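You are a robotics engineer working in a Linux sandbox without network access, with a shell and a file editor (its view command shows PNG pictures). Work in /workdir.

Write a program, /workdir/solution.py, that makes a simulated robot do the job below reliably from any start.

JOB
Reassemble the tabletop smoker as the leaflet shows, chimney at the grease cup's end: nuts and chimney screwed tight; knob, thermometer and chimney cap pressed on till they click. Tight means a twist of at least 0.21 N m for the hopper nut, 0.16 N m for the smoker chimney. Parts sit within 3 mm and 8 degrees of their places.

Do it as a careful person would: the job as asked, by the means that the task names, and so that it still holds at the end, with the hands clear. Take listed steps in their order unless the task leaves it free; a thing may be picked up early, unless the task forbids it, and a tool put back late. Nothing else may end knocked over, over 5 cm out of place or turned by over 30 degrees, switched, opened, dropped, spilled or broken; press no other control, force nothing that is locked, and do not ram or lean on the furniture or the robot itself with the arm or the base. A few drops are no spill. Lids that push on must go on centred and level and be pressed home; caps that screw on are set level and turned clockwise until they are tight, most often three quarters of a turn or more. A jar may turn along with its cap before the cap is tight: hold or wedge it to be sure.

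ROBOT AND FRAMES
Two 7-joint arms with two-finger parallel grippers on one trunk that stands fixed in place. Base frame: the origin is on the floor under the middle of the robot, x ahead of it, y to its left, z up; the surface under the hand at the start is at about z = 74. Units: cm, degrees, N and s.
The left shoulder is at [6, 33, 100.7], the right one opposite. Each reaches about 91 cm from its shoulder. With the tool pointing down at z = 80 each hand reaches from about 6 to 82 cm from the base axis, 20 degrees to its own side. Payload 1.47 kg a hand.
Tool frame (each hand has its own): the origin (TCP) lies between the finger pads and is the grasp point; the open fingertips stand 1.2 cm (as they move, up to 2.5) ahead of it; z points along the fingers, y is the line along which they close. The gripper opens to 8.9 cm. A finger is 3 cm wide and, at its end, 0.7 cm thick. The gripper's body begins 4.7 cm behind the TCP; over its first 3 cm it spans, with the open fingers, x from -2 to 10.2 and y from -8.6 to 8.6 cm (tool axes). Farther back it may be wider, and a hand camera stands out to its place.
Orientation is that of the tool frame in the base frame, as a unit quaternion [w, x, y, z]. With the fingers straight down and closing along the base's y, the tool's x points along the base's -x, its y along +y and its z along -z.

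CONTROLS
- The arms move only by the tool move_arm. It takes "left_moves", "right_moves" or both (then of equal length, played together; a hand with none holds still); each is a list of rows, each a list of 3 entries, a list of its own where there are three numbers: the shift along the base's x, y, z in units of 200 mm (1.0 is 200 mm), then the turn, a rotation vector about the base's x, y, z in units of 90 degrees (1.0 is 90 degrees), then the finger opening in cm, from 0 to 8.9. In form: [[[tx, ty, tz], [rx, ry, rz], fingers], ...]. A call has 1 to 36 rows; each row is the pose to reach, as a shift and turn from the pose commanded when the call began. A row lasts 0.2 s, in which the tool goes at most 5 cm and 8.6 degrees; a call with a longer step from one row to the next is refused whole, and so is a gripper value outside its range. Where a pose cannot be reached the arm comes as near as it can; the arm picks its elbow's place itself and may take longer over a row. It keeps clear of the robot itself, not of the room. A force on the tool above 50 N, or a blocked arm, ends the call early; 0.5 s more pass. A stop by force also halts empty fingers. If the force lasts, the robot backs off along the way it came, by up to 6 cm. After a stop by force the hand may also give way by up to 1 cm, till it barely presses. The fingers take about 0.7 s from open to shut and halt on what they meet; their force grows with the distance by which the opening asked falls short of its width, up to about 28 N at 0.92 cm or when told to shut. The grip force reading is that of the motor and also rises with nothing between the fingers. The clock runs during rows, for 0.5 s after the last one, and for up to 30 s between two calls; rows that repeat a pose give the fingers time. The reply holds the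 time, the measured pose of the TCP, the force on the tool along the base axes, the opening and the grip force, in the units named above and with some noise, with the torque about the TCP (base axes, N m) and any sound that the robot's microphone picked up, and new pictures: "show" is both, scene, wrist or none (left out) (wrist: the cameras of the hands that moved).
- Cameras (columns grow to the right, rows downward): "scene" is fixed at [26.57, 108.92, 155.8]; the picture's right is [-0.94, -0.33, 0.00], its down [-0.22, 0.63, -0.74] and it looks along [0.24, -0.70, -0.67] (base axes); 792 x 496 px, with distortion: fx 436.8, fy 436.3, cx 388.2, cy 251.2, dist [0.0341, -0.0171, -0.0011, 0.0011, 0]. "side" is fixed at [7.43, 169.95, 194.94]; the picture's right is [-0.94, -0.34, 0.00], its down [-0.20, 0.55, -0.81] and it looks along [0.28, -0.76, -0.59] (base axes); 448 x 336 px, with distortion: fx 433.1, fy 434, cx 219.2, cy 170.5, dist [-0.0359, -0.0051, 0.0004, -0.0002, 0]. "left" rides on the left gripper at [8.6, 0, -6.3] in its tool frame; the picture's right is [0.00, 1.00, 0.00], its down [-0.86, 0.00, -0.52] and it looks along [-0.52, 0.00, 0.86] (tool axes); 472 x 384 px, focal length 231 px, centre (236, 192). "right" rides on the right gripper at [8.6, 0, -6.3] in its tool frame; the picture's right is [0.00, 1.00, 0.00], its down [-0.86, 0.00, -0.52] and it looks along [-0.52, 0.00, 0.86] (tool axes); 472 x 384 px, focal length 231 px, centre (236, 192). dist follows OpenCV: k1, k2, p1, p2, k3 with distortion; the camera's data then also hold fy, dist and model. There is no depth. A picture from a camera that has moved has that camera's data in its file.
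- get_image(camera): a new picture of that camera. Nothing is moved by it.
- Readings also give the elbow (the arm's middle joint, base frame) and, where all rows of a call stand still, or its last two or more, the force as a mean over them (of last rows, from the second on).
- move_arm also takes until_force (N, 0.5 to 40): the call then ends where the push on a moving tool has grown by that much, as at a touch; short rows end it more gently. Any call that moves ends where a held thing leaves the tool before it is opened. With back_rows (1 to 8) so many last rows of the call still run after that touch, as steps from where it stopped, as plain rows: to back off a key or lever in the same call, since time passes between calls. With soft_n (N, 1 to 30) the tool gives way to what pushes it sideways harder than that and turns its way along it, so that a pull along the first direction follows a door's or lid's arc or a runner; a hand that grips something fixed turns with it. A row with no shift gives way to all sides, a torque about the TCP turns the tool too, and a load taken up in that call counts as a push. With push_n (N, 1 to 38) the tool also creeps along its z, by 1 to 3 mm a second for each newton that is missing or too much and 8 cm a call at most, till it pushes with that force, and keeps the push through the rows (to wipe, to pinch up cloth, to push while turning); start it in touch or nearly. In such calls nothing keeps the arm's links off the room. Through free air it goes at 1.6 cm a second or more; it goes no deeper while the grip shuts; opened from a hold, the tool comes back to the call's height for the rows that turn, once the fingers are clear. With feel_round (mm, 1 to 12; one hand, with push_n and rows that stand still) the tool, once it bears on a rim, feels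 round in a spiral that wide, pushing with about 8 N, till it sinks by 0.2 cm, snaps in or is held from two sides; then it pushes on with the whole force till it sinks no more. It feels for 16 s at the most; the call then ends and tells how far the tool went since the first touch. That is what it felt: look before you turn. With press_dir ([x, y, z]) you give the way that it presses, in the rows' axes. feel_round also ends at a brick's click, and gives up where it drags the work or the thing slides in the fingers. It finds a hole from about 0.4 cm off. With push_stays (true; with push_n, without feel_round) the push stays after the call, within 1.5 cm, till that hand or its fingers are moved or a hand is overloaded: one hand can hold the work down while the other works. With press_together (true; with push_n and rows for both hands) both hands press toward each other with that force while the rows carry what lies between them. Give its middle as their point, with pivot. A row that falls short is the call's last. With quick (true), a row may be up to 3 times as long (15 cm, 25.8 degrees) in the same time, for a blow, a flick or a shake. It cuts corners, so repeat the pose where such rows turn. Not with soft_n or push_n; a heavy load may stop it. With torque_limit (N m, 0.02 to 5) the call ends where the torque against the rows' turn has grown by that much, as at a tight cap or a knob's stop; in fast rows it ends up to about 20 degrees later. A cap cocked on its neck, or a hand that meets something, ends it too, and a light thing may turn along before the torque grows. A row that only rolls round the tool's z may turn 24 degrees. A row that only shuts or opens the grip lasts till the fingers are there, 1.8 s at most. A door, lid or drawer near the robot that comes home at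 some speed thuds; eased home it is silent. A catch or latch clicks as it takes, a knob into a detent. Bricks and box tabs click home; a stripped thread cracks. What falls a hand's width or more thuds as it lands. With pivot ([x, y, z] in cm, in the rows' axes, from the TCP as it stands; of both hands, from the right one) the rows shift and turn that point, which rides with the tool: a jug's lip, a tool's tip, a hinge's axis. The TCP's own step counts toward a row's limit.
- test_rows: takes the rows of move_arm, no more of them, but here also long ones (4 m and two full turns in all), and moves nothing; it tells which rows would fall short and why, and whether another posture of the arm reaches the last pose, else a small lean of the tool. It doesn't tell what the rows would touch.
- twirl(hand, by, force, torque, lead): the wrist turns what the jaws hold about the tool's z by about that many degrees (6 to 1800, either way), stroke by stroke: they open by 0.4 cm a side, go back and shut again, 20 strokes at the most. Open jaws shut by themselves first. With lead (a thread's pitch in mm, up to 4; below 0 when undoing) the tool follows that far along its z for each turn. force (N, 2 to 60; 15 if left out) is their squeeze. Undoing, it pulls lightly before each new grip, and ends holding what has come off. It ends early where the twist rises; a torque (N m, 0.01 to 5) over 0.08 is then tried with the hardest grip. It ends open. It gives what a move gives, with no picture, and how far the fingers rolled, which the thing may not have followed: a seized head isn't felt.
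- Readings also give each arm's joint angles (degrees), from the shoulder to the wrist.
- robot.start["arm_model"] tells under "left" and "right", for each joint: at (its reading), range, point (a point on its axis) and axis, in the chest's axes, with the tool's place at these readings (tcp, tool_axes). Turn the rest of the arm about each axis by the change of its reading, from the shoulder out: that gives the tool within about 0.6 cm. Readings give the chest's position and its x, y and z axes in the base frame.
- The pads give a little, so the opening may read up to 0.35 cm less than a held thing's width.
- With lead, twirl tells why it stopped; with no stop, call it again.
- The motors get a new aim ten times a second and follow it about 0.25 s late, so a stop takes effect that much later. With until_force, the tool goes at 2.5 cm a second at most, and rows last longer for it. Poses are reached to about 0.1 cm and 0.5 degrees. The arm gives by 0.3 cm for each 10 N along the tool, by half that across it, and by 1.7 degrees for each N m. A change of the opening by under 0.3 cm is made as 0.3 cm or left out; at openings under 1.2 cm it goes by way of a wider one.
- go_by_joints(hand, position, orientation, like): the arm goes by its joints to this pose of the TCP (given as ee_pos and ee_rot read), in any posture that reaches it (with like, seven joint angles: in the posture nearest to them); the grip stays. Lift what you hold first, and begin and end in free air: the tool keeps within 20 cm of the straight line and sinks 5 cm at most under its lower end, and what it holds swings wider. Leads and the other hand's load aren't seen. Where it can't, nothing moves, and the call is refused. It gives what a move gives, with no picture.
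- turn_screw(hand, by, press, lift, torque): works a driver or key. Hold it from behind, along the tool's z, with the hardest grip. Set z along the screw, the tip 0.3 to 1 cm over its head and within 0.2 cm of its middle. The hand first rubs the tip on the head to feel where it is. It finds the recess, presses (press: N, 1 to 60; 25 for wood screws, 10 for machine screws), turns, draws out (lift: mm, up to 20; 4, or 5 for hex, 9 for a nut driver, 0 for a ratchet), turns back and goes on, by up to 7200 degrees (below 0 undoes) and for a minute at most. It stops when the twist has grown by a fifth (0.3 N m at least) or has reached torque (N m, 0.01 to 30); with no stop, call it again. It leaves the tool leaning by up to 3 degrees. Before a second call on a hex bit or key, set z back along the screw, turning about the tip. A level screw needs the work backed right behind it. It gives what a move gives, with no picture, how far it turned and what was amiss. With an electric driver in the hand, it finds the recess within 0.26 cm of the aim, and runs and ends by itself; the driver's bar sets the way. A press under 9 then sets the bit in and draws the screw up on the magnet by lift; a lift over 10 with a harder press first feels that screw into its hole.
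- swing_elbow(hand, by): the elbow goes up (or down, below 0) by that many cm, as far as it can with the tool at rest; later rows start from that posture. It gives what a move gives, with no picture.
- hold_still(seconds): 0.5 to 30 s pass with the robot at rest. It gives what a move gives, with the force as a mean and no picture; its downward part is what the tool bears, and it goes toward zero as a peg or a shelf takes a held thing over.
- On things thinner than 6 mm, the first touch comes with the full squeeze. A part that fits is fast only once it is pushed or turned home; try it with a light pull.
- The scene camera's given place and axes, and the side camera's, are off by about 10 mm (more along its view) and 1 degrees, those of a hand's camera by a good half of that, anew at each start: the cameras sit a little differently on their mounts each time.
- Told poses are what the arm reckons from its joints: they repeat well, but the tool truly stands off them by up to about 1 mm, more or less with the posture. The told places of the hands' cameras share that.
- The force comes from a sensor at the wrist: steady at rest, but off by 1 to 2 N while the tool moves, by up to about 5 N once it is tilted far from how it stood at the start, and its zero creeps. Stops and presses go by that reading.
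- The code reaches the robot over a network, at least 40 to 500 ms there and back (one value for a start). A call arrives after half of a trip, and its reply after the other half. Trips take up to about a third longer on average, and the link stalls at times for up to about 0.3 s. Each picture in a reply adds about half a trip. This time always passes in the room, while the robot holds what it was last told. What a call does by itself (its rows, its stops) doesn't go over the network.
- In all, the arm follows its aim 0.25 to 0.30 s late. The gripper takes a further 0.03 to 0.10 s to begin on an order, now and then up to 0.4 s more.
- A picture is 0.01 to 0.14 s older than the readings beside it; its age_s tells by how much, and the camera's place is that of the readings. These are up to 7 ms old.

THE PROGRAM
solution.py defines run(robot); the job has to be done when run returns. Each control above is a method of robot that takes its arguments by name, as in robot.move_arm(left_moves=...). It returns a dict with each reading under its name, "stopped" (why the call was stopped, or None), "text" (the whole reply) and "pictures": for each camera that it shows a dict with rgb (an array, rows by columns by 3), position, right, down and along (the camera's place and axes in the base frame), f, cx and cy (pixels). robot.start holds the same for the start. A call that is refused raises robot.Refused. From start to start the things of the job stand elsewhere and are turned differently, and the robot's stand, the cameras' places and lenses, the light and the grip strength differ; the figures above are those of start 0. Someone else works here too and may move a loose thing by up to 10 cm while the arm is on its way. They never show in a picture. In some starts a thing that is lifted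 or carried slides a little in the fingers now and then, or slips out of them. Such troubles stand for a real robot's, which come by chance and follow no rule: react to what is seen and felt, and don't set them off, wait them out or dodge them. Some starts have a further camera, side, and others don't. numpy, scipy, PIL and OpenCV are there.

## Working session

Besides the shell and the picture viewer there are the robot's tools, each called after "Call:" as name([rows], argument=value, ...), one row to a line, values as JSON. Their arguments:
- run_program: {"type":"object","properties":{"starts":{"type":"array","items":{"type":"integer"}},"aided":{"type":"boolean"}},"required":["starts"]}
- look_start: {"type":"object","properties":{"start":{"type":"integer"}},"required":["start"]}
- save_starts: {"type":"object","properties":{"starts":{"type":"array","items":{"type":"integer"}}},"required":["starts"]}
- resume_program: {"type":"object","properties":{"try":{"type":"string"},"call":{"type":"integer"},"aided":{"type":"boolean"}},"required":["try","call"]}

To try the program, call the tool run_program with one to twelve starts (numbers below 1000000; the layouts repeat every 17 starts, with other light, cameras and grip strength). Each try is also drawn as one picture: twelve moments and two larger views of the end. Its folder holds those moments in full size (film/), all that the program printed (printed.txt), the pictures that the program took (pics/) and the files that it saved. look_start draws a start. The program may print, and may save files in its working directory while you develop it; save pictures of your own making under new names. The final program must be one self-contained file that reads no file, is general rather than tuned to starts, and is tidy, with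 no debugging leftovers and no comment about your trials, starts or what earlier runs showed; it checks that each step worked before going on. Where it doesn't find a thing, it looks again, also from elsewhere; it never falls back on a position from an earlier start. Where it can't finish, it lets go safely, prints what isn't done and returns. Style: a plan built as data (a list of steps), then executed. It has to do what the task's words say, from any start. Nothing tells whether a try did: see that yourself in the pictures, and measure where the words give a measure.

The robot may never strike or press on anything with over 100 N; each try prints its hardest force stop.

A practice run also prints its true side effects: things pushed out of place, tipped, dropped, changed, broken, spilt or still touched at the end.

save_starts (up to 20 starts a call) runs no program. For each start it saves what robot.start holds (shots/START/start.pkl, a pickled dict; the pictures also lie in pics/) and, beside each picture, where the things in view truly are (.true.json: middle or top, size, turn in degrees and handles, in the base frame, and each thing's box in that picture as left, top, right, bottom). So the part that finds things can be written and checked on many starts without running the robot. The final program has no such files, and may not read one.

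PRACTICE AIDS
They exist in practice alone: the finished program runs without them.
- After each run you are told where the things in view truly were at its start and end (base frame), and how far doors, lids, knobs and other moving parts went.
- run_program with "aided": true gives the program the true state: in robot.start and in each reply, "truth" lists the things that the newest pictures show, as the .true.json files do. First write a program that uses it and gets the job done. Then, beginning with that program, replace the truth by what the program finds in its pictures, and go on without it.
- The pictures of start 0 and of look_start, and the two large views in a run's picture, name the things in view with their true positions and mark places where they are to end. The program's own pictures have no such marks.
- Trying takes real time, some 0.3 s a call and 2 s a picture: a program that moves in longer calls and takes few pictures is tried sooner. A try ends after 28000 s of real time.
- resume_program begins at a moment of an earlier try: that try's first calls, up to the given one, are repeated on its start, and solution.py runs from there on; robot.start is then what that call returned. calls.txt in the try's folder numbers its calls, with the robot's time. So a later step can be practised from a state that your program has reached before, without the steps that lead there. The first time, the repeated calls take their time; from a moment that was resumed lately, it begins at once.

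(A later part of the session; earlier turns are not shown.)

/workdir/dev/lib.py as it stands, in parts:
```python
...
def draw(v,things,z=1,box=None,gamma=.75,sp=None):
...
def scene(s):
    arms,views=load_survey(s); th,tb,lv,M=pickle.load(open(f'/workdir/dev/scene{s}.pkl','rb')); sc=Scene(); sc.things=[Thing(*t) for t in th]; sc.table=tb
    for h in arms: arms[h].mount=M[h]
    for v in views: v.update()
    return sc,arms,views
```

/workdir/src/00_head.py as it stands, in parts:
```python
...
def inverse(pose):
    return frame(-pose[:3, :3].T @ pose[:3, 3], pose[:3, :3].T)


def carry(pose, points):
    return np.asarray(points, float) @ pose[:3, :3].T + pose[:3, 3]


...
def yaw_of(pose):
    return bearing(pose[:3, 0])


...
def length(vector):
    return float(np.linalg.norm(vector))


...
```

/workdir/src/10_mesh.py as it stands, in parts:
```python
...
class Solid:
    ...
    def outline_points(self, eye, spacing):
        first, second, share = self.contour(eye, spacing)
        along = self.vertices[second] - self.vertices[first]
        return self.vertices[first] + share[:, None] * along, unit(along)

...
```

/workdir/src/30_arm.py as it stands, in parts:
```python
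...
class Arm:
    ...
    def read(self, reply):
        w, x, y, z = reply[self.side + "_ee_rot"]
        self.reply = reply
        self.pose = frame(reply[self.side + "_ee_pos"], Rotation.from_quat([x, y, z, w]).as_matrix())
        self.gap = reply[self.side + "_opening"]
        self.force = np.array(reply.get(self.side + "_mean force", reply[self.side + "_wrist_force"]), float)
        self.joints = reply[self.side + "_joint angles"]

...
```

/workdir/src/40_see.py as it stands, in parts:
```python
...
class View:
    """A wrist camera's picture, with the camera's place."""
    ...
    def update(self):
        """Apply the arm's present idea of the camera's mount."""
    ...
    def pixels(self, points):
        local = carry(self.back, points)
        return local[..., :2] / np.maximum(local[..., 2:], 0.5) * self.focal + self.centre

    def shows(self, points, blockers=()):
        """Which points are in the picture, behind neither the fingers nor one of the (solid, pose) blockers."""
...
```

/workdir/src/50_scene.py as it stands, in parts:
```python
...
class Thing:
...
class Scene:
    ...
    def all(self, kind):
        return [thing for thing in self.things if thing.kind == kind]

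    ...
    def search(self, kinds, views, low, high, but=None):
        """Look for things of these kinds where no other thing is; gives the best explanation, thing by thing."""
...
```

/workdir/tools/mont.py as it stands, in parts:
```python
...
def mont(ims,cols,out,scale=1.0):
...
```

```bash
cd /workdir && grep -hE "left the tool|out of reach|thud|REFUSED|50 N|blocked" runs/012_start*/log.txt | grep -v '^#' | sed -E "s/wrist_//g; s/time_s: [0-9.]* \| //" | cut -c1-560
```

```text
71 [220] move_arm {'left_moves': 17, 'quick': False} ee_pos: [52.46, 15.08, 95.1] | force: [0.6, -0.3, 0.3] | torque: [0.04, 0.1, -0.04] | opening: 0.61 | gripper_force: 0.2 | joint angles: [-38.0, -3.3, 49.9, 128.0, 40.7, 46.2, -87.3] | heard: thud | stopped in row 9 (left hand): the held thing left the tool; the commanded pose is now the measured one
138 [501] twirl {'hand': 'right', 'by': 720, 'force': 20, 'torque': 0.3, 'lead': 1.25} ee_pos: [72.07, -0.21, 94.15] | force: [0.6, 0.0, -1.5] | mean force: [0.64, -0.02, -1.58] | torque: [0.13, 0.07, 0.04] | opening: 0.0 | gripper_force: 22.3 | joint angles: [21.4, 45.0, -2.8, 63.4, 32.5, 58.4, -11.6] | heard: thud | fingers rolled: 240.0 | strokes: 2 | stopped: the grip shut on nothing
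156 [541] move_arm {'right_moves': 9, 'quick': False} ee_pos: [49.24, -10.27, 94.2] | force: [0.8, -0.4, -1.1] | torque: [0.09, 0.14, -0.01] | opening: 1.55 | gripper_force: 0.0 | joint angles: [25.0, 5.0, 2.9, 115.2, -0.5, 59.9, -38.9] | heard: thud | stopped in row 8 (right hand): the held thing left the tool; the commanded pose is now the measured one
575 [1732] move_arm {'right_moves': 20, 'quick': False} ee_pos: [52.29, 11.58, 93.21] | force: [-1.0, -0.5, -4.3] | torque: [0.12, -0.14, 0.03] | opening: 0.39 | gripper_force: 25.8 | joint angles: [175.3, -64.8, -90.5, 95.2, -95.0, 88.6, 92.7] | right hand out of reach, approached as far as the arm can: row 18 (row 18: joint 1 at its end (1 is at the shoulder); short by 2.0 cm and 0.0 degrees)
578 [1738] move_arm {'right_moves': 1} ee_pos: [52.37, 11.42, 95.84] | force: [-1.0, -1.0, -0.2] | torque: [0.18, -0.18, 0.07] | opening: 1.21 | gripper_force: 0.1 | joint angles: [175.5, -64.0, -88.0, 93.4, -93.9, 91.2, 91.3] | right hand out of reach, approached as far as the arm can: row 1 (row 1: joint 1 at its end (1 is at the shoulder); short by 3.4 cm and 0.0 degrees)
606 [1818] move_arm {'right_moves': 5, 'quick': True} ee_pos: [73.06, 0.67, 94.26] | force: [-1.1, -1.2, -0.7] | torque: [0.24, -0.21, -0.03] | opening: 8.89 | gripper_force: 0.1 | joint angles: [175.4, -74.9, -91.7, 48.8, -71.9, 79.4, -15.7] | right hand out of reach, approached as far as the arm can: row 2 (row 2: joint 1 at its end (1 is at the shoulder); short by 3.3 cm and 0.0 degrees)
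444 [1454] move_arm {'right_moves': 6, 'quick': True} ee_pos: [72.54, 3.65, 94.29] | force: [0.3, 0.4, -0.1] | torque: [-0.07, 0.04, 0.01] | opening: 8.89 | gripper_force: 0.1 | joint angles: [175.4, -76.3, -94.1, 47.1, -58.5, 72.8, -39.5] | right hand out of reach, approached as far as the arm can: row 2 (row 2: joint 1 at its end (1 is at the shoulder); short by 2.7 cm and 0.0 degrees)
445 [1457] move_arm {'right_moves': 16, 'quick': True} ee_pos: [72.49, 3.55, 95.13] | force: [0.4, 0.6, -0.6] | torque: [-0.04, 0.04, 0.03] | opening: 8.89 | gripper_force: 0.1 | joint angles: [175.6, -75.6, -93.9, 46.4, -58.2, 73.6, -39.6] | right hand out of reach, approached as far as the arm can: row 1 (row 1: joint 1 at its end (1 is at the shoulder); short by 1.2 cm and 0.0 degrees)
447 [1460] move_arm {'right_moves': 16, 'quick': True} ee_pos: [72.46, 3.57, 95.97] | force: [-0.2, 0.5, -0.3] | torque: [-0.04, -0.01, 0.01] | opening: 8.89 | gripper_force: 0.1 | joint angles: [176.3, -75.0, -93.7, 45.1, -57.9, 74.6, -39.9] | right hand out of reach, approached as far as the arm can: row 1 (row 1: joint 1 at its end (1 is at the shoulder); short by 0.5 cm and 0.0 degrees)
251 [1054] move_arm {'right_moves': 12, 'quick': False} ee_pos: [39.98, -11.29, 94.72] | force: [0.7, -1.0, -0.2] | torque: [0.17, 0.12, 0.0] | opening: 1.04 | gripper_force: 0.1 | joint angles: [40.6, -11.4, -7.6, 132.3, -1.9, 59.1, 32.2] | stopped in row 9 (right hand): the held thing left the tool; the commanded pose is now the measured one
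290 [1145] move_arm {'left_moves': 16, 'quick': False} ee_pos: [37.16, 26.15, 93.26] | force: [0.3, 0.4, -0.3] | torque: [-0.04, 0.04, -0.02] | opening: 4.24 | gripper_force: 0.0 | joint angles: [-50.7, -59.0, 49.0, 154.4, 55.8, 73.9, -81.0] | heard: thud | stopped in row 9 (left hand): the held thing left the tool; the commanded pose is now the measured one
309 [1197] move_arm {'left_moves': 3} ee_pos: [38.06, 25.85, 94.17] | force: [0.2, 0.3, -0.3] | mean force: [0.24, 0.34, -0.19] | torque: [-0.01, 0.05, 0.05] | opening: 1.8 | gripper_force: 0.1 | joint angles: [-99.5, -57.1, 87.8, 107.5, 31.4, 115.9, -34.8] | heard: thud
395 [1436] move_arm {'right_moves': 20, 'quick': False} ee_pos: [44.99, 21.94, 98.42] | force: [1.1, -0.7, -4.3] | torque: [0.06, 0.2, 0.01] | opening: 0.4 | gripper_force: 26.1 | joint angles: [33.9, 36.1, 41.6, 78.5, -55.1, 70.0, 87.1] | right hand out of reach, approached as far as the arm can: row 18 (row 18: the arm would meet the other arm; short by 3.8 cm and 1.0 degrees)
397 [1441] move_arm {'right_moves': 4} ee_pos: [45.05, 21.94, 100.33] | force: [0.8, -0.8, -0.6] | torque: [0.07, 0.09, 0.01] | opening: 1.2 | gripper_force: 0.1 | joint angles: [19.8, 54.4, 79.0, 74.5, -82.7, 91.0, 91.5] | right hand out of reach, approached as far as the arm can: row 4 (row 4: the arm would meet the other arm; short by 0.6 cm and 0.0 degrees)
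398 [1442] move_arm {'right_moves': 1} ee_pos: [45.05, 21.93, 100.32] | force: [0.8, -0.9, -0.6] | torque: [0.08, 0.09, 0.02] | opening: 1.2 | gripper_force: 0.0 | joint angles: [19.9, 54.3, 78.9, 74.5, -82.7, 91.0, 91.5] | right hand out of reach, approached as far as the arm can: row 1 (row 1: the arm would meet the other arm; short by 3.5 cm and 0.0 degrees)
399 [1443] move_arm {'right_moves': 17, 'quick': True} ee_pos: [45.05, 21.93, 100.32] | force: [0.8, -0.9, -0.6] | torque: [0.08, 0.09, 0.02] | opening: 1.2 | gripper_force: 0.1 | joint angles: [19.9, 54.3, 78.9, 74.5, -82.7, 91.0, 91.5] | right hand out of reach, approached as far as the arm can: row 1 (row 1: the arm would meet the other arm; short by 1.3 cm and 0.0 degrees)
401 [1448] move_arm {'right_moves': 17, 'quick': True} ee_pos: [45.05, 21.93, 100.32] | force: [0.7, -0.8, -0.6] | torque: [0.08, 0.08, 0.02] | opening: 1.2 | gripper_force: 0.1 | joint angles: [19.9, 54.3, 78.9, 74.5, -82.7, 91.0, 91.5] | right hand out of reach, approached as far as the arm can: row 1 (row 1: the arm would meet the other arm; short by 1.3 cm and 0.0 degrees)
515 [1645] move_arm {'left_moves': 4} ee_pos: [71.6, 8.33, 84.61] | force: [0.1, -1.4, -0.5] | torque: [0.19, 0.0, -0.01] | opening: 7.62 | gripper_force: 0.0 | joint angles: [-15.1, 73.4, 70.2, 56.4, -46.9, 74.8, -65.8] | stops so far: 1, the hardest at 50 N | stopped in row 2 (left hand): the force on the tool passed its limit at 50 N (the readings are from after the stop); the commanded pose is now the measured one
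516 [1649] move_arm {'left_moves': 13, 'until_force': 6} ee_pos: [71.65, 8.3, 79.5] | force: [-0.5, -1.6, -0.3] | torque: [0.21, -0.06, 0.03] | opening: 5.41 | gripper_force: 0.1 | joint angles: [-15.1, 76.9, 67.5, 58.0, -47.9, 69.9, -66.5] | stops so far: 1, the hardest at 50 N
517 [1651] move_arm {'left_moves': 1} ee_pos: [71.64, 8.29, 79.53] | force: [-0.3, -1.9, -0.5] | mean force: [-0.31, -1.69, -0.3] | torque: [0.25, -0.02, 0.01] | opening: 4.22 | gripper_force: 27.7 | joint angles: [-15.2, 76.9, 67.5, 58.0, -47.9, 69.9, -66.5] | stops so far: 1, the hardest at 50 N
518 [1654] move_arm {'left_moves': 2, 'show': 'wrist'} ee_pos: [71.64, 8.28, 79.53] | force: [-0.3, -1.8, -0.2] | mean force: [-0.35, -1.69, -0.31] | torque: [0.24, -0.02, 0.02] | opening: 4.22 | gripper_force: 28.6 | joint angles: [-15.2, 76.9, 67.5, 58.0, -47.9, 69.9, -66.5] | stops so far: 1, the hardest at 50 N
519 [1656] move_arm {'left_moves': 3} ee_pos: [71.64, 8.28, 79.53] | force: [-0.1, -1.6, -0.4] | mean force: [-0.26, -1.79, -0.32] | torque: [0.2, -0.01, 0.01] | opening: 5.03 | gripper_force: 0.1 | joint angles: [-15.2, 76.9, 67.5, 58.0, -47.9, 69.9, -66.5] | stops so far: 1, the hardest at 50 N
520 [1657] move_arm {'left_moves': 4} ee_pos: [71.65, 8.19, 82.09] | force: [-0.9, -1.3, -0.5] | torque: [0.15, -0.12, 0.06] | opening: 5.03 | gripper_force: 0.1 | joint angles: [-15.0, 74.7, 68.1, 57.4, -46.6, 71.9, -66.3] | stops so far: 1, the hardest at 50 N
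521 [1658] move_arm {'left_moves': 1} ee_pos: [71.64, 8.25, 85.61] | force: [-0.2, -1.3, 0.0] | torque: [0.17, -0.03, 0.02] | opening: 5.03 | gripper_force: 0.1 | joint angles: [-14.4, 71.9, 68.8, 55.7, -44.7, 75.1, -66.3] | stops so far: 1, the hardest at 50 N
522 [1661] move_arm {'left_moves': 9, 'quick': True} ee_pos: [71.54, 7.99, 94.17] | force: [-0.2, -1.4, -0.6] | torque: [0.18, -0.04, 0.08] | opening: 8.84 | gripper_force: 0.1 | joint angles: [-16.8, 48.0, 57.7, 78.4, -48.8, 57.7, 24.7] | stops so far: 1, the hardest at 50 N
523 [1663] move_arm {'left_moves': 2, 'show': 'wrist'} ee_pos: [71.57, 7.99, 94.27] | force: [0.3, -1.3, -0.9] | mean force: [0.16, -1.37, -0.8] | torque: [0.16, -0.01, 0.08] | opening: 8.84 | gripper_force: 0.1 | joint angles: [-16.9, 48.0, 57.9, 78.3, -48.7, 57.7, 24.5] | stops so far: 1, the hardest at 50 N
524 [1665] move_arm {'left_moves': 6, 'quick': True} ee_pos: [71.5, 7.91, 94.32] | force: [0.6, -0.6, -1.0] | torque: [0.11, 0.05, 0.06] | opening: 8.84 | gripper_force: 0.1 | joint angles: [10.2, 52.2, 36.1, 52.3, -47.6, 82.1, 90.2] | stops so far: 1, the hardest at 50 N
525 [1667] move_arm {'left_moves': 2, 'show': 'wrist'} ee_pos: [71.5, 7.94, 94.23] | force: [0.5, -0.5, -1.1] | mean force: [0.58, -0.59, -1.2] | torque: [0.1, 0.03, 0.05] | opening: 8.84 | gripper_force: 0.0 | joint angles: [10.2, 52.2, 36.1, 52.4, -47.6, 82.1, 90.1] | stops so far: 1, the hardest at 50 N
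526 [1671] move_arm {'left_moves': 11, 'quick': True} ee_pos: [71.5, 7.96, 94.67] | force: [-0.6, -1.0, -0.7] | torque: [0.1, -0.08, 0.05] | opening: 8.84 | gripper_force: 0.2 | joint angles: [-13.2, 64.8, 71.1, 52.3, -42.9, 80.8, -56.6] | stops so far: 1, the hardest at 50 N
527 [1674] move_arm {'left_moves': 2, 'show': 'wrist'} ee_pos: [71.64, 7.97, 94.61] | force: [-0.6, -1.4, -0.5] | mean force: [-0.46, -1.34, -0.67] | torque: [0.17, -0.08, 0.05] | opening: 8.84 | gripper_force: 0.1 | joint angles: [-12.8, 65.0, 70.9, 51.6, -42.9, 81.0, -56.8] | stops so far: 1, the hardest at 50 N
528 [1676] move_arm {'left_moves': 4, 'quick': True} ee_pos: [72.64, 14.13, 93.98] | force: [-0.5, -1.9, -0.5] | mean force: [-0.42, -1.05, -0.39] | torque: [0.23, -0.06, 0.03] | opening: 8.84 | gripper_force: 0.0 | joint angles: [-14.1, 67.3, 70.5, 43.7, -41.3, 88.1, -73.6] | stops so far: 1, the hardest at 50 N
529 [1677] move_arm {'left_moves': 2, 'show': 'wrist'} ee_pos: [72.63, 14.12, 93.98] | force: [-0.3, -1.7, -0.5] | mean force: [-0.36, -1.82, -0.4] | torque: [0.2, -0.03, 0.02] | opening: 8.84 | gripper_force: 0.0 | joint angles: [-14.1, 67.3, 70.5, 43.8, -41.3, 88.1, -73.6] | stops so far: 1, the hardest at 50 N
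530 [1680] move_arm {'left_moves': 6, 'quick': True} ee_pos: [71.57, 8.22, 85.72] | force: [-0.3, -1.5, 0.2] | torque: [0.22, -0.04, 0.02] | opening: 8.87 | gripper_force: 0.0 | joint angles: [-14.1, 72.5, 69.7, 54.6, -45.3, 76.3, -67.6] | stops so far: 1, the hardest at 50 N
531 [1681] move_arm {'left_moves': 2, 'show': 'wrist'} ee_pos: [71.53, 8.17, 85.68] | force: [-0.7, -1.8, -0.5] | mean force: [-0.58, -1.73, -0.44] | torque: [0.22, -0.09, 0.04] | opening: 8.84 | gripper_force: 0.0 | joint angles: [-14.1, 72.5, 69.7, 54.8, -45.3, 76.2, -67.5] | stops so far: 1, the hardest at 50 N
532 [1683] move_arm {'left_moves': 4} ee_pos: [71.58, 8.27, 83.12] | force: [-0.4, -1.4, -0.1] | mean force: [-0.5, -1.49, -0.41] | torque: [0.18, -0.05, 0.03] | opening: 5.44 | gripper_force: 0.1 | joint angles: [-14.6, 74.1, 68.4, 56.3, -45.8, 73.6, -67.8] | stops so far: 1, the hardest at 50 N
533 [1686] move_arm {'left_moves': 9, 'until_force': 6} ee_pos: [71.53, 8.26, 79.61] | force: [-0.1, -1.7, -0.6] | torque: [0.2, -0.01, 0.01] | opening: 5.44 | gripper_force: 0.0 | joint angles: [-14.8, 76.4, 66.6, 57.6, -46.6, 70.1, -68.2] | stops so far: 1, the hardest at 50 N
534 [1687] move_arm {'left_moves': 1} ee_pos: [71.53, 8.28, 79.61] | force: [-0.2, -1.8, -0.6] | mean force: [-0.12, -1.73, -0.72] | torque: [0.22, 0.0, 0.01] | opening: 4.22 | gripper_force: 27.9 | joint angles: [-14.8, 76.4, 66.6, 57.6, -46.6, 70.1, -68.2] | stops so far: 1, the hardest at 50 N
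535 [1690] move_arm {'left_moves': 2, 'show': 'wrist'} ee_pos: [71.53, 8.28, 79.61] | force: [-0.1, -1.9, -0.6] | mean force: [-0.17, -1.75, -0.7] | torque: [0.23, 0.01, 0.01] | opening: 4.22 | gripper_force: 27.6 | joint angles: [-14.8, 76.4, 66.6, 57.6, -46.6, 70.1, -68.2] | stops so far: 1, the hardest at 50 N
536 [1692] move_arm {'left_moves': 3} ee_pos: [71.54, 8.28, 79.61] | force: [0.2, -1.7, -0.6] | mean force: [-0.11, -1.78, -0.74] | torque: [0.2, 0.03, 0.0] | opening: 5.03 | gripper_force: 0.0 | joint angles: [-14.8, 76.4, 66.6, 57.7, -46.6, 70.1, -68.2] | stops so far: 1, the hardest at 50 N
537 [1694] move_arm {'left_moves': 4} ee_pos: [71.54, 8.19, 82.11] | force: [-0.5, -1.5, -0.4] | torque: [0.19, -0.06, 0.04] | opening: 5.03 | gripper_force: 0.0 | joint angles: [-14.6, 74.3, 67.2, 57.0, -45.3, 72.2, -68.0] | stops so far: 1, the hardest at 50 N
538 [1695] move_arm {'left_moves': 1} ee_pos: [71.47, 8.2, 85.46] | force: [-0.2, -1.2, -0.9] | torque: [0.13, -0.02, 0.02] | opening: 5.03 | gripper_force: 0.0 | joint angles: [-14.1, 71.6, 67.8, 55.5, -43.5, 75.3, -68.0] | stops so far: 1, the hardest at 50 N
539 [1698] move_arm {'left_moves': 9, 'quick': True} ee_pos: [71.42, 8.02, 94.16] | force: [0.4, -1.0, -1.1] | torque: [0.12, -0.01, 0.06] | opening: 8.84 | gripper_force: 0.1 | joint angles: [-16.3, 47.2, 56.6, 78.6, -47.4, 57.4, 24.5] | stops so far: 1, the hardest at 50 N
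540 [1699] move_arm {'left_moves': 2, 'show': 'wrist'} ee_pos: [71.46, 7.93, 94.25] | force: [0.6, -1.4, -1.0] | mean force: [0.45, -1.49, -0.87] | torque: [0.18, 0.05, 0.08] | opening: 8.84 | gripper_force: 0.0 | joint angles: [-16.3, 47.4, 56.7, 78.4, -47.5, 57.5, 24.2] | stops so far: 1, the hardest at 50 N
541 [1702] move_arm {'left_moves': 6, 'quick': True} ee_pos: [71.45, 7.9, 94.35] | force: [0.4, -0.6, -0.7] | torque: [0.1, 0.04, 0.06] | opening: 8.84 | gripper_force: 0.1 | joint angles: [10.0, 51.7, 35.7, 53.1, -46.7, 81.5, 90.1] | stops so far: 1, the hardest at 50 N
542 [1703] move_arm {'left_moves': 2, 'show': 'wrist'} ee_pos: [71.43, 7.89, 94.31] | force: [0.4, -0.5, -0.8] | mean force: [0.32, -0.59, -0.7] | torque: [0.09, 0.03, 0.05] | opening: 8.84 | gripper_force: 0.2 | joint angles: [10.0, 51.7, 35.7, 53.1, -46.8, 81.4, 90.0] | stops so far: 1, the hardest at 50 N
543 [1707] move_arm {'left_moves': 11, 'quick': True} ee_pos: [71.42, 7.9, 94.69] | force: [-0.5, -1.8, 0.4] | torque: [0.26, -0.06, 0.05] | opening: 8.84 | gripper_force: 0.1 | joint angles: [-13.3, 63.4, 68.6, 53.4, -40.2, 79.4, -57.6] | stops so far: 1, the hardest at 50 N
544 [1708] move_arm {'left_moves': 2, 'show': 'wrist'} ee_pos: [71.49, 7.98, 94.65] | force: [-0.3, -1.5, -0.1] | mean force: [-0.37, -1.51, -0.12] | torque: [0.19, -0.04, 0.04] | opening: 8.84 | gripper_force: 0.1 | joint angles: [-13.3, 63.5, 68.5, 53.3, -40.2, 79.5, -57.4] | stops so far: 1, the hardest at 50 N
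< truncated lines 48-81 >
...: [-44.7, 9.2, 33.1, 125.8, -7.0, 46.3, 13.3] | stops so far: 1, the hardest at 50 N
579 [1796] move_arm {'left_moves': 4} ee_pos: [52.0, 42.98, 83.94] | force: [-0.3, -1.1, -0.4] | mean force: [-0.12, -1.12, -0.73] | torque: [0.16, -0.04, 0.02] | opening: 5.17 | gripper_force: 0.0 | joint angles: [-43.7, 12.3, 32.1, 126.9, -9.6, 42.7, 15.2] | stops so far: 1, the hardest at 50 N
580 [1799] move_arm {'left_moves': 9, 'until_force': 6} ee_pos: [52.07, 42.97, 80.49] | force: [-0.1, -1.0, -0.5] | torque: [0.15, -0.03, 0.02] | opening: 5.17 | gripper_force: 0.1 | joint angles: [-41.9, 16.9, 29.8, 127.9, -13.7, 37.8, 18.1] | stops so far: 1, the hardest at 50 N
581 [1800] move_arm {'left_moves': 1} ee_pos: [52.05, 42.97, 80.46] | force: [-0.7, -1.1, -0.5] | mean force: [-0.35, -1.05, -0.46] | torque: [0.13, -0.05, 0.02] | opening: 3.6 | gripper_force: 28.3 | joint angles: [-41.9, 16.9, 29.8, 127.9, -13.7, 37.8, 18.1] | stops so far: 1, the hardest at 50 N
582 [1802] move_arm {'left_moves': 2, 'show': 'wrist'} ee_pos: [52.05, 42.98, 80.46] | force: [-0.6, -1.3, -0.6] | mean force: [-0.54, -1.2, -0.55] | torque: [0.15, -0.03, 0.03] | opening: 3.6 | gripper_force: 27.8 | joint angles: [-41.9, 17.0, 29.8, 127.9, -13.7, 37.8, 18.1] | stops so far: 1, the hardest at 50 N
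583 [1805] move_arm {'left_moves': 4} ee_pos: [52.02, 42.98, 84.42] | force: [-0.3, -0.8, -1.7] | torque: [0.13, -0.04, 0.02] | opening: 3.6 | gripper_force: 28.1 | joint angles: [-43.1, 11.8, 31.5, 126.3, -8.7, 44.0, 14.4] | stops so far: 1, the hardest at 50 N
584 [1810] move_arm {'left_moves': 12, 'quick': False} ee_pos: [50.98, 20.21, 105.65] | force: [-0.2, -0.9, -1.7] | torque: [0.13, -0.04, 0.02] | opening: 3.6 | gripper_force: 28.3 | joint angles: [-29.6, -3.2, 44.1, 104.8, 2.4, 77.7, 43.8] | stops so far: 1, the hardest at 50 N
585 [1813] move_arm {'left_moves': 2, 'show': 'wrist'} ee_pos: [50.97, 20.2, 105.66] | force: [-0.4, -0.6, -1.5] | mean force: [-0.31, -0.76, -1.6] | torque: [0.08, -0.05, 0.03] | opening: 3.6 | gripper_force: 28.0 | joint angles: [-29.6, -3.2, 44.1, 104.8, 2.4, 77.6, 43.7] | stops so far: 1, the hardest at 50 N
586 [1816] move_arm {'left_moves': 5, 'quick': False} ee_pos: [56.15, 23.13, 102.69] | force: [-0.7, -1.4, -1.3] | torque: [0.18, -0.09, 0.02] | opening: 3.6 | gripper_force: 28.3 | joint angles: [-33.7, 9.3, 48.6, 99.3, -7.1, 74.7, 46.1] | stops so far: 1, the hardest at 50 N
587 [1819] move_arm {'left_moves': 2, 'show': 'wrist'} ee_pos: [56.15, 23.18, 102.67] | force: [-0.5, -1.1, -1.1] | mean force: [-0.52, -1.02, -1.28] | torque: [0.17, -0.08, 0.02] | opening: 3.6 | gripper_force: 28.3 | joint angles: [-33.8, 9.3, 48.6, 99.4, -7.1, 74.6, 46.0] | stops so far: 1, the hardest at 50 N
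588 [1821] move_arm {'left_moves': 1} ee_pos: [55.95, 23.32, 102.41] | force: [-0.1, -1.1, -1.2] | torque: [0.16, -0.02, 0.03] | opening: 3.6 | gripper_force: 27.1 | joint angles: [-34.1, 8.7, 48.5, 100.3, -6.7, 74.1, 45.7] | stops so far: 1, the hardest at 50 N
589 [1827] move_arm {'left_moves': 16, 'until_force': 4.0} ee_pos: [55.94, 23.33, 100.87] | force: [-0.3, -0.5, -0.4] | torque: [0.13, -0.03, 0.01] | opening: 3.6 | gripper_force: 27.9 | joint angles: [-33.7, 9.3, 48.1, 102.2, -7.4, 72.1, 46.2] | stops so far: 1, the hardest at 50 N | stopped in row 9 (left hand): the force on the tool changed by as much as was asked; the commanded pose now lies on the row's line, as far along as the tool got
590 [1884] move_arm {'left_moves': 2, 'push_n': 8, 'feel_round': 3, 'press_dir': [0, 0, -1]} ee_pos: [55.71, 23.07, 100.66] | force: [4.7, 1.6, 5.7] | mean force: [-0.49, -1.33, 6.4] | torque: [0.35, -0.01, 0.04] | opening: 3.6 | gripper_force: 28.1 | joint angles: [-31.4, 7.8, 45.7, 103.8, -6.5, 70.6, 44.5] | the left tool went since the first touch: [-0.24, -0.28, -0.2] | stops so far: 1, the hardest at 50 N
591 [1974] twirl {'hand': 'left', 'by': 720, 'force': 20, 'torque': 0.24, 'lead': 1.25} ee_pos: [55.49, 23.12, 100.23] | force: [0.0, -0.9, -0.8] | mean force: [-0.1, -1.1, -0.95] | torque: [0.13, -0.01, 0.02] | opening: 5.41 | gripper_force: 0.1 | joint angles: [-17.3, 5.7, 29.9, 105.4, -3.3, 69.0, -124.4] | stops so far: 1, the hardest at 50 N | fingers rolled: 720.0 | strokes: 5
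592 [2052] twirl {'hand': 'left', 'by': 720, 'force': 20, 'torque': 0.24, 'lead': 1.25} ee_pos: [55.6, 23.15, 100.21] | force: [-0.5, -1.0, -0.4] | mean force: [-0.15, -1.12, -0.37] | torque: [0.13, -0.08, 0.02] | opening: 5.3 | gripper_force: 0.0 | joint angles: [-6.2, 6.8, 18.1, 103.1, -1.4, 71.4, -61.6] | stops so far: 1, the hardest at 50 N | fingers rolled: 341.0 | strokes: 4 | stopped: the twist at the wrist rose to the torque asked for
593 [2055] move_arm {'left_moves': 3} ee_pos: [55.6, 23.15, 100.21] | force: [-0.3, -1.1, -0.4] | mean force: [-0.29, -1.0, -0.41] | torque: [0.14, -0.05, 0.02] | opening: 6.12 | gripper_force: 0.0 | joint angles: [-6.2, 6.8, 18.1, 103.1, -1.4, 71.4, -61.6] | stops so far: 1, the hardest at 50 N
594 [2057] move_arm {'left_moves': 4} ee_pos: [55.59, 23.16, 102.71] | force: [-0.4, -1.0, -0.7] | torque: [0.14, -0.07, 0.02] | opening: 6.12 | gripper_force: 0.1 | joint angles: [-6.1, 6.3, 18.1, 99.7, -1.2, 75.3, -61.7] | stops so far: 1, the hardest at 50 N
595 [2057] move_arm {'left_moves': 1} ee_pos: [55.54, 23.21, 106.13] | force: [0.0, -0.6, -0.8] | torque: [0.08, 0.0, 0.03] | opening: 6.12 | gripper_force: 0.1 | joint angles: [-6.0, 6.2, 18.0, 94.1, -1.2, 80.9, -61.8] | stops so far: 1, the hardest at 50 N
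596 [2059] move_arm {'left_moves': 3} ee_pos: [55.56, 23.19, 106.21] | force: [-0.1, -1.0, -0.7] | mean force: [-0.07, -0.84, -0.64] | torque: [0.13, -0.01, 0.03] | opening: 8.87 | gripper_force: 0.0 | joint angles: [-6.0, 6.2, 18.0, 94.1, -1.2, 81.0, -61.8] | stops so far: 1, the hardest at 50 N
597 [2060] move_arm {'left_moves': 2, 'show': 'wrist'} ee_pos: [55.56, 23.19, 106.21] | force: [-0.1, -0.7, -0.6] | mean force: [-0.03, -0.85, -0.66] | torque: [0.08, -0.01, 0.03] | opening: 8.87 | gripper_force: 0.0 | joint angles: [-6.0, 6.2, 18.0, 94.1, -1.2, 81.0, -61.8] | stops so far: 1, the hardest at 50 N
598 [2062] move_arm {'left_moves': 2, 'quick': True} ee_pos: [53.94, 28.83, 108.19] | force: [-0.4, -1.1, -0.8] | torque: [0.14, -0.05, 0.03] | opening: 8.87 | gripper_force: 0.0 | joint angles: [-9.8, 1.5, 14.7, 96.2, 0.3, 83.4, -69.1] | stops so far: 1, the hardest at 50 N
599 [2064] move_arm {'left_moves': 2, 'show': 'wrist'} ee_pos: [53.87, 28.93, 108.18] | force: [-0.4, -1.1, -0.8] | mean force: [-0.35, -1.14, -0.68] | torque: [0.15, -0.06, 0.02] | opening: 8.87 | gripper_force: 0.0 | joint angles: [-9.9, 1.3, 14.6, 96.4, 0.3, 83.3, -69.2] | stops so far: 1, the hardest at 50 N
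600 [2067] move_arm {'left_moves': 9, 'quick': True} ee_pos: [50.24, 64.64, 86.83] | force: [0.0, -1.1, -0.4] | torque: [0.15, -0.01, 0.03] | opening: 8.87 | gripper_force: 0.1 | joint angles: [-27.8, 20.2, -8.6, 108.0, 4.1, 51.9, 1.1] | stops so far: 1, the hardest at 50 N
601 [2069] move_arm {'left_moves': 2, 'show': 'wrist'} ee_pos: [50.17, 64.58, 86.81] | force: [0.1, -1.2, -0.7] | mean force: [0.18, -1.1, -0.77] | torque: [0.17, 0.01, 0.02] | opening: 8.87 | gripper_force: 0.1 | joint angles: [-27.7, 20.0, -8.7, 108.3, 3.9, 51.7, 1.0] | stops so far: 1, the hardest at 50 N
602 [2070] move_arm {'left_moves': 3, 'quick': True} ee_pos: [54.84, 68.38, 83.78] | force: [-0.4, -1.3, -0.8] | torque: [0.18, -0.06, 0.03] | opening: 8.87 | gripper_force: 0.0 | joint angles: [-29.4, 33.4, -8.0, 93.0, 5.6, 53.8, -0.1] | stops so far: 1, the hardest at 50 N
603 [2072] move_arm {'left_moves': 2, 'show': 'wrist'} ee_pos: [54.84, 68.38, 83.83] | force: [-0.3, -1.2, -0.7] | mean force: [-0.32, -1.19, -0.53] | torque: [0.16, -0.05, 0.03] | opening: 8.87 | gripper_force: 0.1 | joint angles: [-29.4, 33.2, -8.1, 93.1, 5.6, 53.7, -0.1] | stops so far: 1, the hardest at 50 N
604 [2074] move_arm {'left_moves': 4} ee_pos: [54.83, 68.35, 81.34] | force: [-0.1, -1.0, -0.7] | mean force: [-0.22, -0.9, -0.94] | torque: [0.13, -0.01, 0.03] | opening: 3.57 | gripper_force: 0.1 | joint angles: [-29.5, 35.5, -7.8, 93.8, 6.0, 51.0, -0.4] | stops so far: 1, the hardest at 50 N
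605 [2076] move_arm {'left_moves': 9, 'until_force': 6} ee_pos: [54.86, 68.41, 77.83] | force: [0.0, -0.6, -0.6] | torque: [0.07, 0.0, 0.03] | opening: 3.57 | gripper_force: 0.0 | joint angles: [-29.7, 39.0, -7.5, 94.4, 6.6, 47.0, -0.8] | stops so far: 1, the hardest at 50 N
606 [2077] move_arm {'left_moves': 1} ee_pos: [54.88, 68.42, 77.83] | force: [0.0, -0.6, -0.6] | mean force: [-0.14, -0.67, -0.67] | torque: [0.07, 0.0, 0.03] | opening: 1.97 | gripper_force: 28.1 | joint angles: [-29.7, 39.0, -7.5, 94.3, 6.6, 47.0, -0.8] | stops so far: 1, the hardest at 50 N
607 [2079] move_arm {'left_moves': 2, 'show': 'wrist'} ee_pos: [54.88, 68.42, 77.83] | force: [-0.2, -0.7, -0.9] | mean force: [-0.08, -0.68, -0.66] | torque: [0.09, -0.03, 0.03] | opening: 1.97 | gripper_force: 28.1 | joint angles: [-29.7, 39.0, -7.5, 94.4, 6.6, 47.0, -0.8] | stops so far: 1, the hardest at 50 N
608 [2082] move_arm {'left_moves': 4} ee_pos: [54.84, 68.34, 81.82] | force: [-0.3, -1.1, -1.2] | torque: [0.14, -0.05, 0.02] | opening: 1.97 | gripper_force: 27.9 | joint angles: [-29.4, 35.1, -8.0, 93.7, 6.0, 51.6, -0.4] | stops so far: 1, the hardest at 50 N
609 [2088] move_arm {'left_moves': 13, 'quick': False} ee_pos: [52.14, 27.89, 110.02] | force: [0.2, -1.5, -0.6] | torque: [0.21, 0.02, 0.02] | opening: 1.97 | gripper_force: 27.7 | joint angles: [-7.5, -2.6, 13.3, 98.0, 0.8, 84.5, -44.6] | stops so far: 1, the hardest at 50 N
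610 [2091] move_arm {'left_moves': 2, 'show': 'wrist'} ee_pos: [52.13, 27.92, 109.93] | force: [-0.1, -1.5, -1.3] | mean force: [-0.23, -1.3, -1.13] | torque: [0.19, -0.02, 0.02] | opening: 1.97 | gripper_force: 27.8 | joint angles: [-7.5, -2.6, 13.3, 98.0, 0.8, 84.5, -44.6] | stops so far: 1, the hardest at 50 N
611 [2093] move_arm {'left_moves': 3, 'quick': False} ee_pos: [55.99, 23.27, 106.93] | force: [-0.2, -1.0, -1.1] | torque: [0.13, -0.02, 0.03] | opening: 1.97 | gripper_force: 27.6 | joint angles: [-4.1, 6.2, 16.2, 93.0, -1.5, 81.1, -38.1] | stops so far: 1, the hardest at 50 N
612 [2096] move_arm {'left_moves': 2, 'show': 'wrist'} ee_pos: [55.97, 23.3, 106.95] | force: [-0.1, -1.1, -0.9] | mean force: [-0.24, -1.02, -0.97] | torque: [0.14, -0.01, 0.03] | opening: 1.97 | gripper_force: 28.0 | joint angles: [-4.2, 6.2, 16.1, 93.0, -1.5, 81.1, -38.2] | stops so far: 1, the hardest at 50 N
613 [2097] move_arm {'left_moves': 1} ee_pos: [55.83, 23.23, 106.9] | force: [-0.5, -1.4, -0.9] | torque: [0.19, -0.08, 0.03] | opening: 1.97 | gripper_force: 28.1 | joint angles: [-4.1, 5.9, 16.2, 93.3, -1.5, 81.0, -38.1] | stops so far: 1, the hardest at 50 N
614 [2102] move_arm {'left_moves': 16, 'until_force': 4.0} ee_pos: [55.77, 23.16, 106.14] | force: [-0.7, -1.3, -0.7] | torque: [0.09, 0.0, 0.03] | opening: 1.97 | gripper_force: 28.0 | joint angles: [-4.1, 5.8, 16.1, 94.7, -1.4, 79.7, -38.0] | stops so far: 1, the hardest at 50 N | stopped in row 7 (left hand): the force on the tool changed by as much as was asked; the commanded pose now lies on the row's line, as far along as the tool got
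615 [2162] move_arm {'left_moves': 2, 'push_n': 25, 'feel_round': 3, 'press_dir': [0, 0, -1]} ee_pos: [55.52, 23.12, 105.05] | force: [2.7, -2.4, 6.5] | mean force: [0.24, -1.69, 6.54] | torque: [0.02, 0.0, 0.05] | opening: 1.97 | gripper_force: 28.3 | joint angles: [-3.6, 4.6, 15.6, 98.1, -1.3, 76.9, -37.8] | the left tool went since the first touch: [-0.31, -0.04, -0.09] | stops so far: 1, the hardest at 50 N
616 [2176] move_arm {'left_moves': 20, 'until_force': 32} ee_pos: [55.51, 23.13, 104.88] | force: [-5.4, -0.5, 32.1] | torque: [-0.02, 0.38, -0.02] | opening: 1.97 | gripper_force: 27.8 | joint angles: [-3.7, 4.1, 15.5, 99.2, -0.9, 75.5, -38.7] | heard: snap | stops so far: 1, the hardest at 50 N
617 [2178] move_arm {'left_moves': 1} ee_pos: [55.49, 23.14, 104.89] | force: [4.5, -3.2, 5.4] | torque: [0.0, 0.03, 0.09] | opening: 1.97 | gripper_force: 27.9 | joint angles: [-3.7, 4.0, 15.4, 99.3, -0.6, 75.7, -39.1] | stops so far: 1, the hardest at 50 N
618 [2184] move_arm {'left_moves': 3} ee_pos: [55.48, 23.15, 104.89] | force: [-0.1, -1.0, -0.8] | mean force: [0.17, -1.1, -0.55] | torque: [0.13, -0.02, 0.04] | opening: 2.86 | gripper_force: 0.1 | joint angles: [-3.7, 4.0, 15.4, 99.2, -0.5, 75.8, -39.1] | stops so far: 1, the hardest at 50 N
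619 [2185] move_arm {'left_moves': 4} ee_pos: [55.27, 23.17, 106.83] | force: [0.2, -1.4, -0.9] | torque: [0.19, 0.03, 0.03] | opening: 2.86 | gripper_force: 0.0 | joint angles: [-3.6, 4.0, 15.4, 95.9, -0.9, 79.3, -39.4] | stops so far: 1, the hardest at 50 N
620 [2186] move_arm {'left_moves': 1} ee_pos: [55.24, 23.18, 110.25] | force: [0.2, -1.1, -1.2] | torque: [0.15, 0.02, 0.03] | opening: 2.86 | gripper_force: 0.1 | joint angles: [-3.3, 4.6, 15.4, 89.5, -1.1, 85.2, -39.2] | stops so far: 1, the hardest at 50 N
621 [2187] move_arm {'left_moves': 3} ee_pos: [55.23, 23.16, 110.34] | force: [-0.3, -1.2, -0.9] | mean force: [-0.22, -1.2, -0.9] | torque: [0.16, -0.05, 0.03] | opening: 8.87 | gripper_force: 0.1 | joint angles: [-3.3, 4.6, 15.4, 89.4, -1.1, 85.2, -39.2] | stops so far: 1, the hardest at 50 N
622 [2189] move_arm {'left_moves': 2, 'show': 'wrist'} ee_pos: [55.23, 23.16, 110.34] | force: [-0.2, -1.2, -0.9] | mean force: [-0.23, -1.18, -0.94] | torque: [0.15, -0.04, 0.03] | opening: 8.87 | gripper_force: 0.2 | joint angles: [-3.3, 4.6, 15.4, 89.4, -1.1, 85.2, -39.2] | stops so far: 1, the hardest at 50 N
623 [2191] move_arm {'left_moves': 2, 'quick': True} ee_pos: [51.42, 27.75, 112.3] | force: [0.2, -1.3, -1.0] | torque: [0.19, 0.03, 0.04] | opening: 8.87 | gripper_force: 0.0 | joint angles: [-6.5, -4.0, 12.3, 95.9, 1.2, 87.1, -45.7] | stops so far: 1, the hardest at 50 N
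624 [2192] move_arm {'left_moves': 2, 'show': 'wrist'} ee_pos: [51.43, 27.77, 112.34] | force: [0.3, -1.0, -0.9] | mean force: [0.21, -1.17, -0.92] | torque: [0.13, 0.03, 0.03] | opening: 8.87 | gripper_force: 0.1 | joint angles: [-6.5, -3.9, 12.3, 95.7, 1.1, 87.3, -45.6] | stops so far: 1, the hardest at 50 N
625 [2195] move_arm {'left_moves': 8, 'quick': True} ee_pos: [31.74, 58.04, 103.39] | force: [0.1, -1.1, -0.8] | torque: [0.14, 0.01, 0.02] | opening: 8.87 | gripper_force: 0.1 | joint angles: [-31.1, -23.4, -11.0, 128.3, -4.2, 75.2, -20.6] | stops so far: 1, the hardest at 50 N
626 [2196] move_arm {'right_moves': 2, 'quick': True} ee_pos: [31.88, -57.99, 104.0] | force: [0.6, -1.0, 0.0] | mean force: [0.67, -0.93, 0.23] | torque: [0.11, 0.1, -0.01] | opening: 8.87 | gripper_force: 0.0 | joint angles: [45.0, -62.8, -53.7, 122.9, -46.7, 101.2, 21.6] | stops so far: 1, the hardest at 50 N
```

```bash
cd /workdir && cat > tools/tab.py <<'E'
import sys,glob,re,collections
run=sys.argv[1]; key=sys.argv[2]; D=collections.defaultdict(list)
for f in sorted(glob.glob(f'/workdir/runs/{run}_start*/log.txt'),key=lambda f:int(re.search(r'start(\d+)',f)[1])):
    s=re.search(r'start(\d+)',f)[1]; kind=None
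    for l in open(f):
        m=re.match(r'# take (\w+)',l)
        if m: kind=m[1]
        m=re.search(key,l)
        if m: D[kind].append((s+':' if '-s' in sys.argv else '')+'/'.join(re.sub(r'\s+',' ',g or '').strip() for g in m.groups()))
for k,v in D.items(): print(k,' | '.join(v))
E
python tools/tab.py 012 '# gap (\S+)'; echo; python tools/tab.py 012 '# SEAT \w+ short (\S+)'; echo;  python tools/tab.py 012 "^\d+ \S+ (\w+) .*?(until_force': \d+|feel_round|lead|moves).*heard: (\w+)" -s; echo;  python tools/tab.py 012 "twirl .*ee_pos: \S+ \S+ (\S+)\] .*rolled: (\d+).*strokes: \d+(?: \| stopped: the (\w+))?" -s; python tools/tab.py 012 '# (?:FEEL|PRESS) \w+ short (\S+)' -s
```

```text
knob 2.88 | 2.96 | 2.99 | 2.96 | 2.92 | 2.92
fan 1.99 | 1.99 | 2.00 | 2.00 | 2.01 | 2.00
motor 3.99 | 4.60 | 4.60 | 4.60 | 4.60 | 2.81 | 3.78 | 4.00 | 4.00 | 4.01 | 3.80
hopper 0.23 | 0.82 | 0.82 | 0.82 | 0.82 | 0.82 | 0.82 | 0.24 | 0.24 | 0.24 | 0.23
nut 2.88 | 2.92 | 2.81 | 2.81 | 2.88 | 2.79 | 2.80 | 2.88 | 2.89 | 2.79 | 2.88 | 2.81
guard 0.40 | 0.39 | 0.40 | 0.40 | 0.41 | 0.39
cover 2.35 | 2.30 | 2.31 | 2.32 | 1.05 | 2.31 | 2.32
cup 4.37 | 4.37 | 4.31 | 4.36 | 4.39 | 4.32
pot 5.52 | 5.54 | 5.61 | 5.60 | 5.58 | 5.59
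plate 1.01 | 1.01 | 0.97 | 0.96 | 0.99 | 0.99
baffle 0.40 | 0.39 | 0.40 | 0.40 | 0.41 | 0.39
pan 0.40 | 0.39 | 0.40 | 0.40 | 0.41 | 0.39
grate 0.40 | 0.40 | 3.39 | 0.39 | 0.40 | 0.40 | 0.40 | 0.40 | 0.41 | 0.41 | 0.39 | 0.39
hood 1.41 | 1.40 | 1.36 | 1.36 | 1.40
chimney 3.59 | 3.59 | 3.59 | 3.59 | 3.60 | 3.60 | 3.61 | 3.56
cap 1.95 | 1.95 | 1.97 | 2.00
auger 2.50 | 2.49 | 2.48 | 2.48 | 2.44
thermometer 4.22 | 4.22 | 4.22 | 4.22 | 4.22 | 4.12

knob 0.82 | 0.16 | 0.20 | 0.35 | 0.16 | 0.14
motor 1.23 | 0.04 | 0.66 | 0.41 | -0.01 | 0.10
hopper 2.12 | 0.29 | 0.47 | 2.22 | 0.35
nut 2.77 | 0.97 | 2.08 | 0.99 | 1.06 | 1.02 | 1.13 | 1.10 | 1.17 | 0.74 | 0.95
guard 4.75 | 0.03 | 0.10 | 0.64 | 0.96 | 0.05
cover 1.67 | -0.02 | 0.00 | 1.23 | 0.05
cup 1.93 | 0.03 | 0.06 | 0.23 | 0.03 | 0.07
pot -0.44 | 0.05 | 0.04 | -0.03 | 0.07
plate -0.01 | -0.01 | 0.12 | -0.32 | 0.00 | 0.06
baffle 0.65 | 0.01 | -0.05 | -0.01 | -0.05 | -0.06
pan 3.97 | 0.21 | -0.00 | 0.18 | 0.03 | 0.04
grate 2.17 | 1.94 | 0.05 | 0.08 | 0.05 | 0.04 | 0.03 | -0.05 | 0.19 | 0.04
hood 1.74 | 1.70 | -0.35 | -0.09 | -0.30
chimney 0.93 | 0.69 | 0.60 | 0.64
cap 1.69 | -0.33 | 1.37 | 0.54
fan 1.25 | 0.97 | 1.13 | -0.03 | 1.24
auger -0.04 | 0.02 | 1.33 | 0.02 | 0.03
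thermometer 1.68

fan 0:move_arm/moves/thud
nut 0:twirl/lead/thud | 0:move_arm/moves/thud
cap 0:move_arm/moves/snap | 9:move_arm/moves/snap | 10:move_arm/moves/snap
knob 5:move_arm/moves/snap | 9:move_arm/moves/snap
pot 5:move_arm/moves/thud
plate 5:move_arm/moves/thud
thermometer 10:move_arm/moves/snap

nut 0:94.15/240/grip | 0:94.15/0/jaws | 1:91.65/558/ | 1:91.26/720/ | 1:91.68/720/ | 1:91.51/720/ | 4:91.53/720/ | 4:91.3/720/ | 4:91.77/720/ | 4:91.49/720/ | 5:91.55/720/ | 5:91.26/720/ | 5:91.47/720/ | 5:91.39/720/ | 9:91.61/720/ | 9:91.31/720/ | 9:91.76/720/ | 9:91.52/720/ | 10:91.45/720/ | 10:91.23/720/ | 10:91.55/720/ | 10:91.42/720/
chimney 0:100.65/720/ | 0:100.51/310/twist | 1:100.47/190/grip | 1:100.47/0/jaws | 9:100.23/720/ | 9:100.21/341/twist | 10:100.05/720/ | 10:99.88/320/twist
knob 0:-0.01 | 0:-0.14 | 1:-0.15 | 4:-0.24 | 5:-0.07 | 5:-0.16 | 9:-0.18 | 10:-0.25
motor 0:1.22 | 4:-0.14 | 5:0.46
hopper 0:0.88 | 5:-0.15 | 9:-0.40 | 10:0.08
nut 0:2.30 | 1:0.95 | 1:1.10 | 4:0.84 | 4:1.03 | 5:0.98 | 5:0.93 | 9:1.06 | 9:1.14 | 10:0.52 | 10:0.83
guard 0:4.55 | 5:0.37 | 9:0.57
cover 0:1.46 | 9:0.22
cup 0:1.92
baffle 0:0.33
pan 0:2.41
grate 0:1.20 | 0:1.43
hood 0:0.95 | 1:0.11
chimney 0:0.55 | 1:0.17 | 9:0.39 | 10:0.40
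cap 0:-0.01 | 0:-0.05 | 1:-2.24 | 9:0.28 | 9:0.11 | 10:0.11 | 10:0.09
fan 1:1.27 | 4:-0.14 | 5:0.09 | 10:0.04
auger 5:0.70
thermometer 10:0.04 | 10:-0.38
```

```bash
cd /workdir && cat >> dev/lib.py <<'E'
class _A: pass
class Keep: pass
def keeps(run,s,name=None,kind=None):
    out=[]
    for n,k,d in read(glob.glob(f'/workdir/runs/{run}_start{s}*')[0] if not glob.glob(f'/workdir/runs/{run}_start{s}') else f'/workdir/runs/{run}_start{s}'):
        if n!='keep' or (name and k not in name.split(',')): continue
        if kind and (d['thing'] is None or d['things'][d['thing']][0]!=kind): continue
        K=Keep(); K.name=k; K.n=d['n']; K.s=s; K.hold=d['hold']; sc=K.scene=Scene(); sc.table=d['table']; sc.level=d['level']
        for kd,p,f in d['things']: t=Thing(kd,p); t.fitted=f; sc.things.append(t)
        K.thing=None if d['thing'] is None else sc.things[d['thing']]; K.host=None if d['host'] is None else sc.things[d['host']]
        K.arms={}
        for h,(m,w) in d['arms'].items(): a=K.arms[h]=_A(); a.mount=m; a.wood=w; a.side=h
        K.views=[]
        for h,tool,gap,told,f,c,png in d['views']:
            v=View.__new__(View); v.arm=K.arms[h]; v.tool=tool; v.gap=gap; v.told=told; v.focal=f; v.centre=c; v.rgb=cv2.imdecode(png,1); v.update(); K.views.append(v)
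        out.append(K)
    return out
def cropb(v,S,pose,size=400,others=(),plain=False,pad=10):
    uv=v.pixels(carry(pose,S.vertices)); lo=np.maximum(uv.min(0)-pad,0).astype(int); hi=np.minimum(uv.max(0)+pad,[472,384]).astype(int)
    if (hi-lo).min()<8: return np.zeros((8,8,3),np.uint8)
    z=size/(hi-lo).max(); im=draw(v,[],z,(lo,hi),gamma=.65)
    if not plain:
        for S2,p2 in [(S,pose),*others]:
            P,_=S2.outline_points(carry(inverse(p2),v.eye),length(v.eye-pose[:3,3])/231*7/z); P=carry(p2,P); P=P[v.shows(P)]
            for p in (v.pixels(P)-lo+.5)*z-.5: cv2.rectangle(im,tuple(np.floor(p).astype(int).tolist()),tuple((np.floor(p)+1).astype(int).tolist()),(0,255,0),-1)
    return im
E
python - <<'E'
from dev.lib import *
ims=[]
for kind in ('fan','motor','knob','nut'):
    K=keeps('012',10,'take',kind)[0]; G=keeps('012',10,'grip',kind)[0]; p=G.thing.pose; S=K.thing.solid
    ims+= [cropb(K.views[0],S,p,330),cropb(K.views[1],S,p,330),cropb(G.views[0],S,p,330)]
    K=keeps('012',1,'take',kind)[0]; G=keeps('012',1,'grip',kind)[0]; p=G.thing.pose
    ims+= [cropb(K.views[1],S,p,330)]
mont(ims,4,'v/a.png')
for s in (0,1,4,5,9,10): print(s,keeps('012',s,'survey')[0].scene.all('smoker')[0].pose[:3,3].round(2),yaw_of(keeps('012',s,'survey')[0].scene.all('smoker')[0].pose).round(2))
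E
```

```text
0 [59.93 18.98 73.94] -84.02
1 [55.02 13.99 73.97] -90.01
4 [55.05 14.02 74.05] -89.95
5 [50.04 18.99 73.95] -90.0
9 [54.96 14.02 73.97] -89.98
10 [54.97 18.97 74.04] -89.98
```

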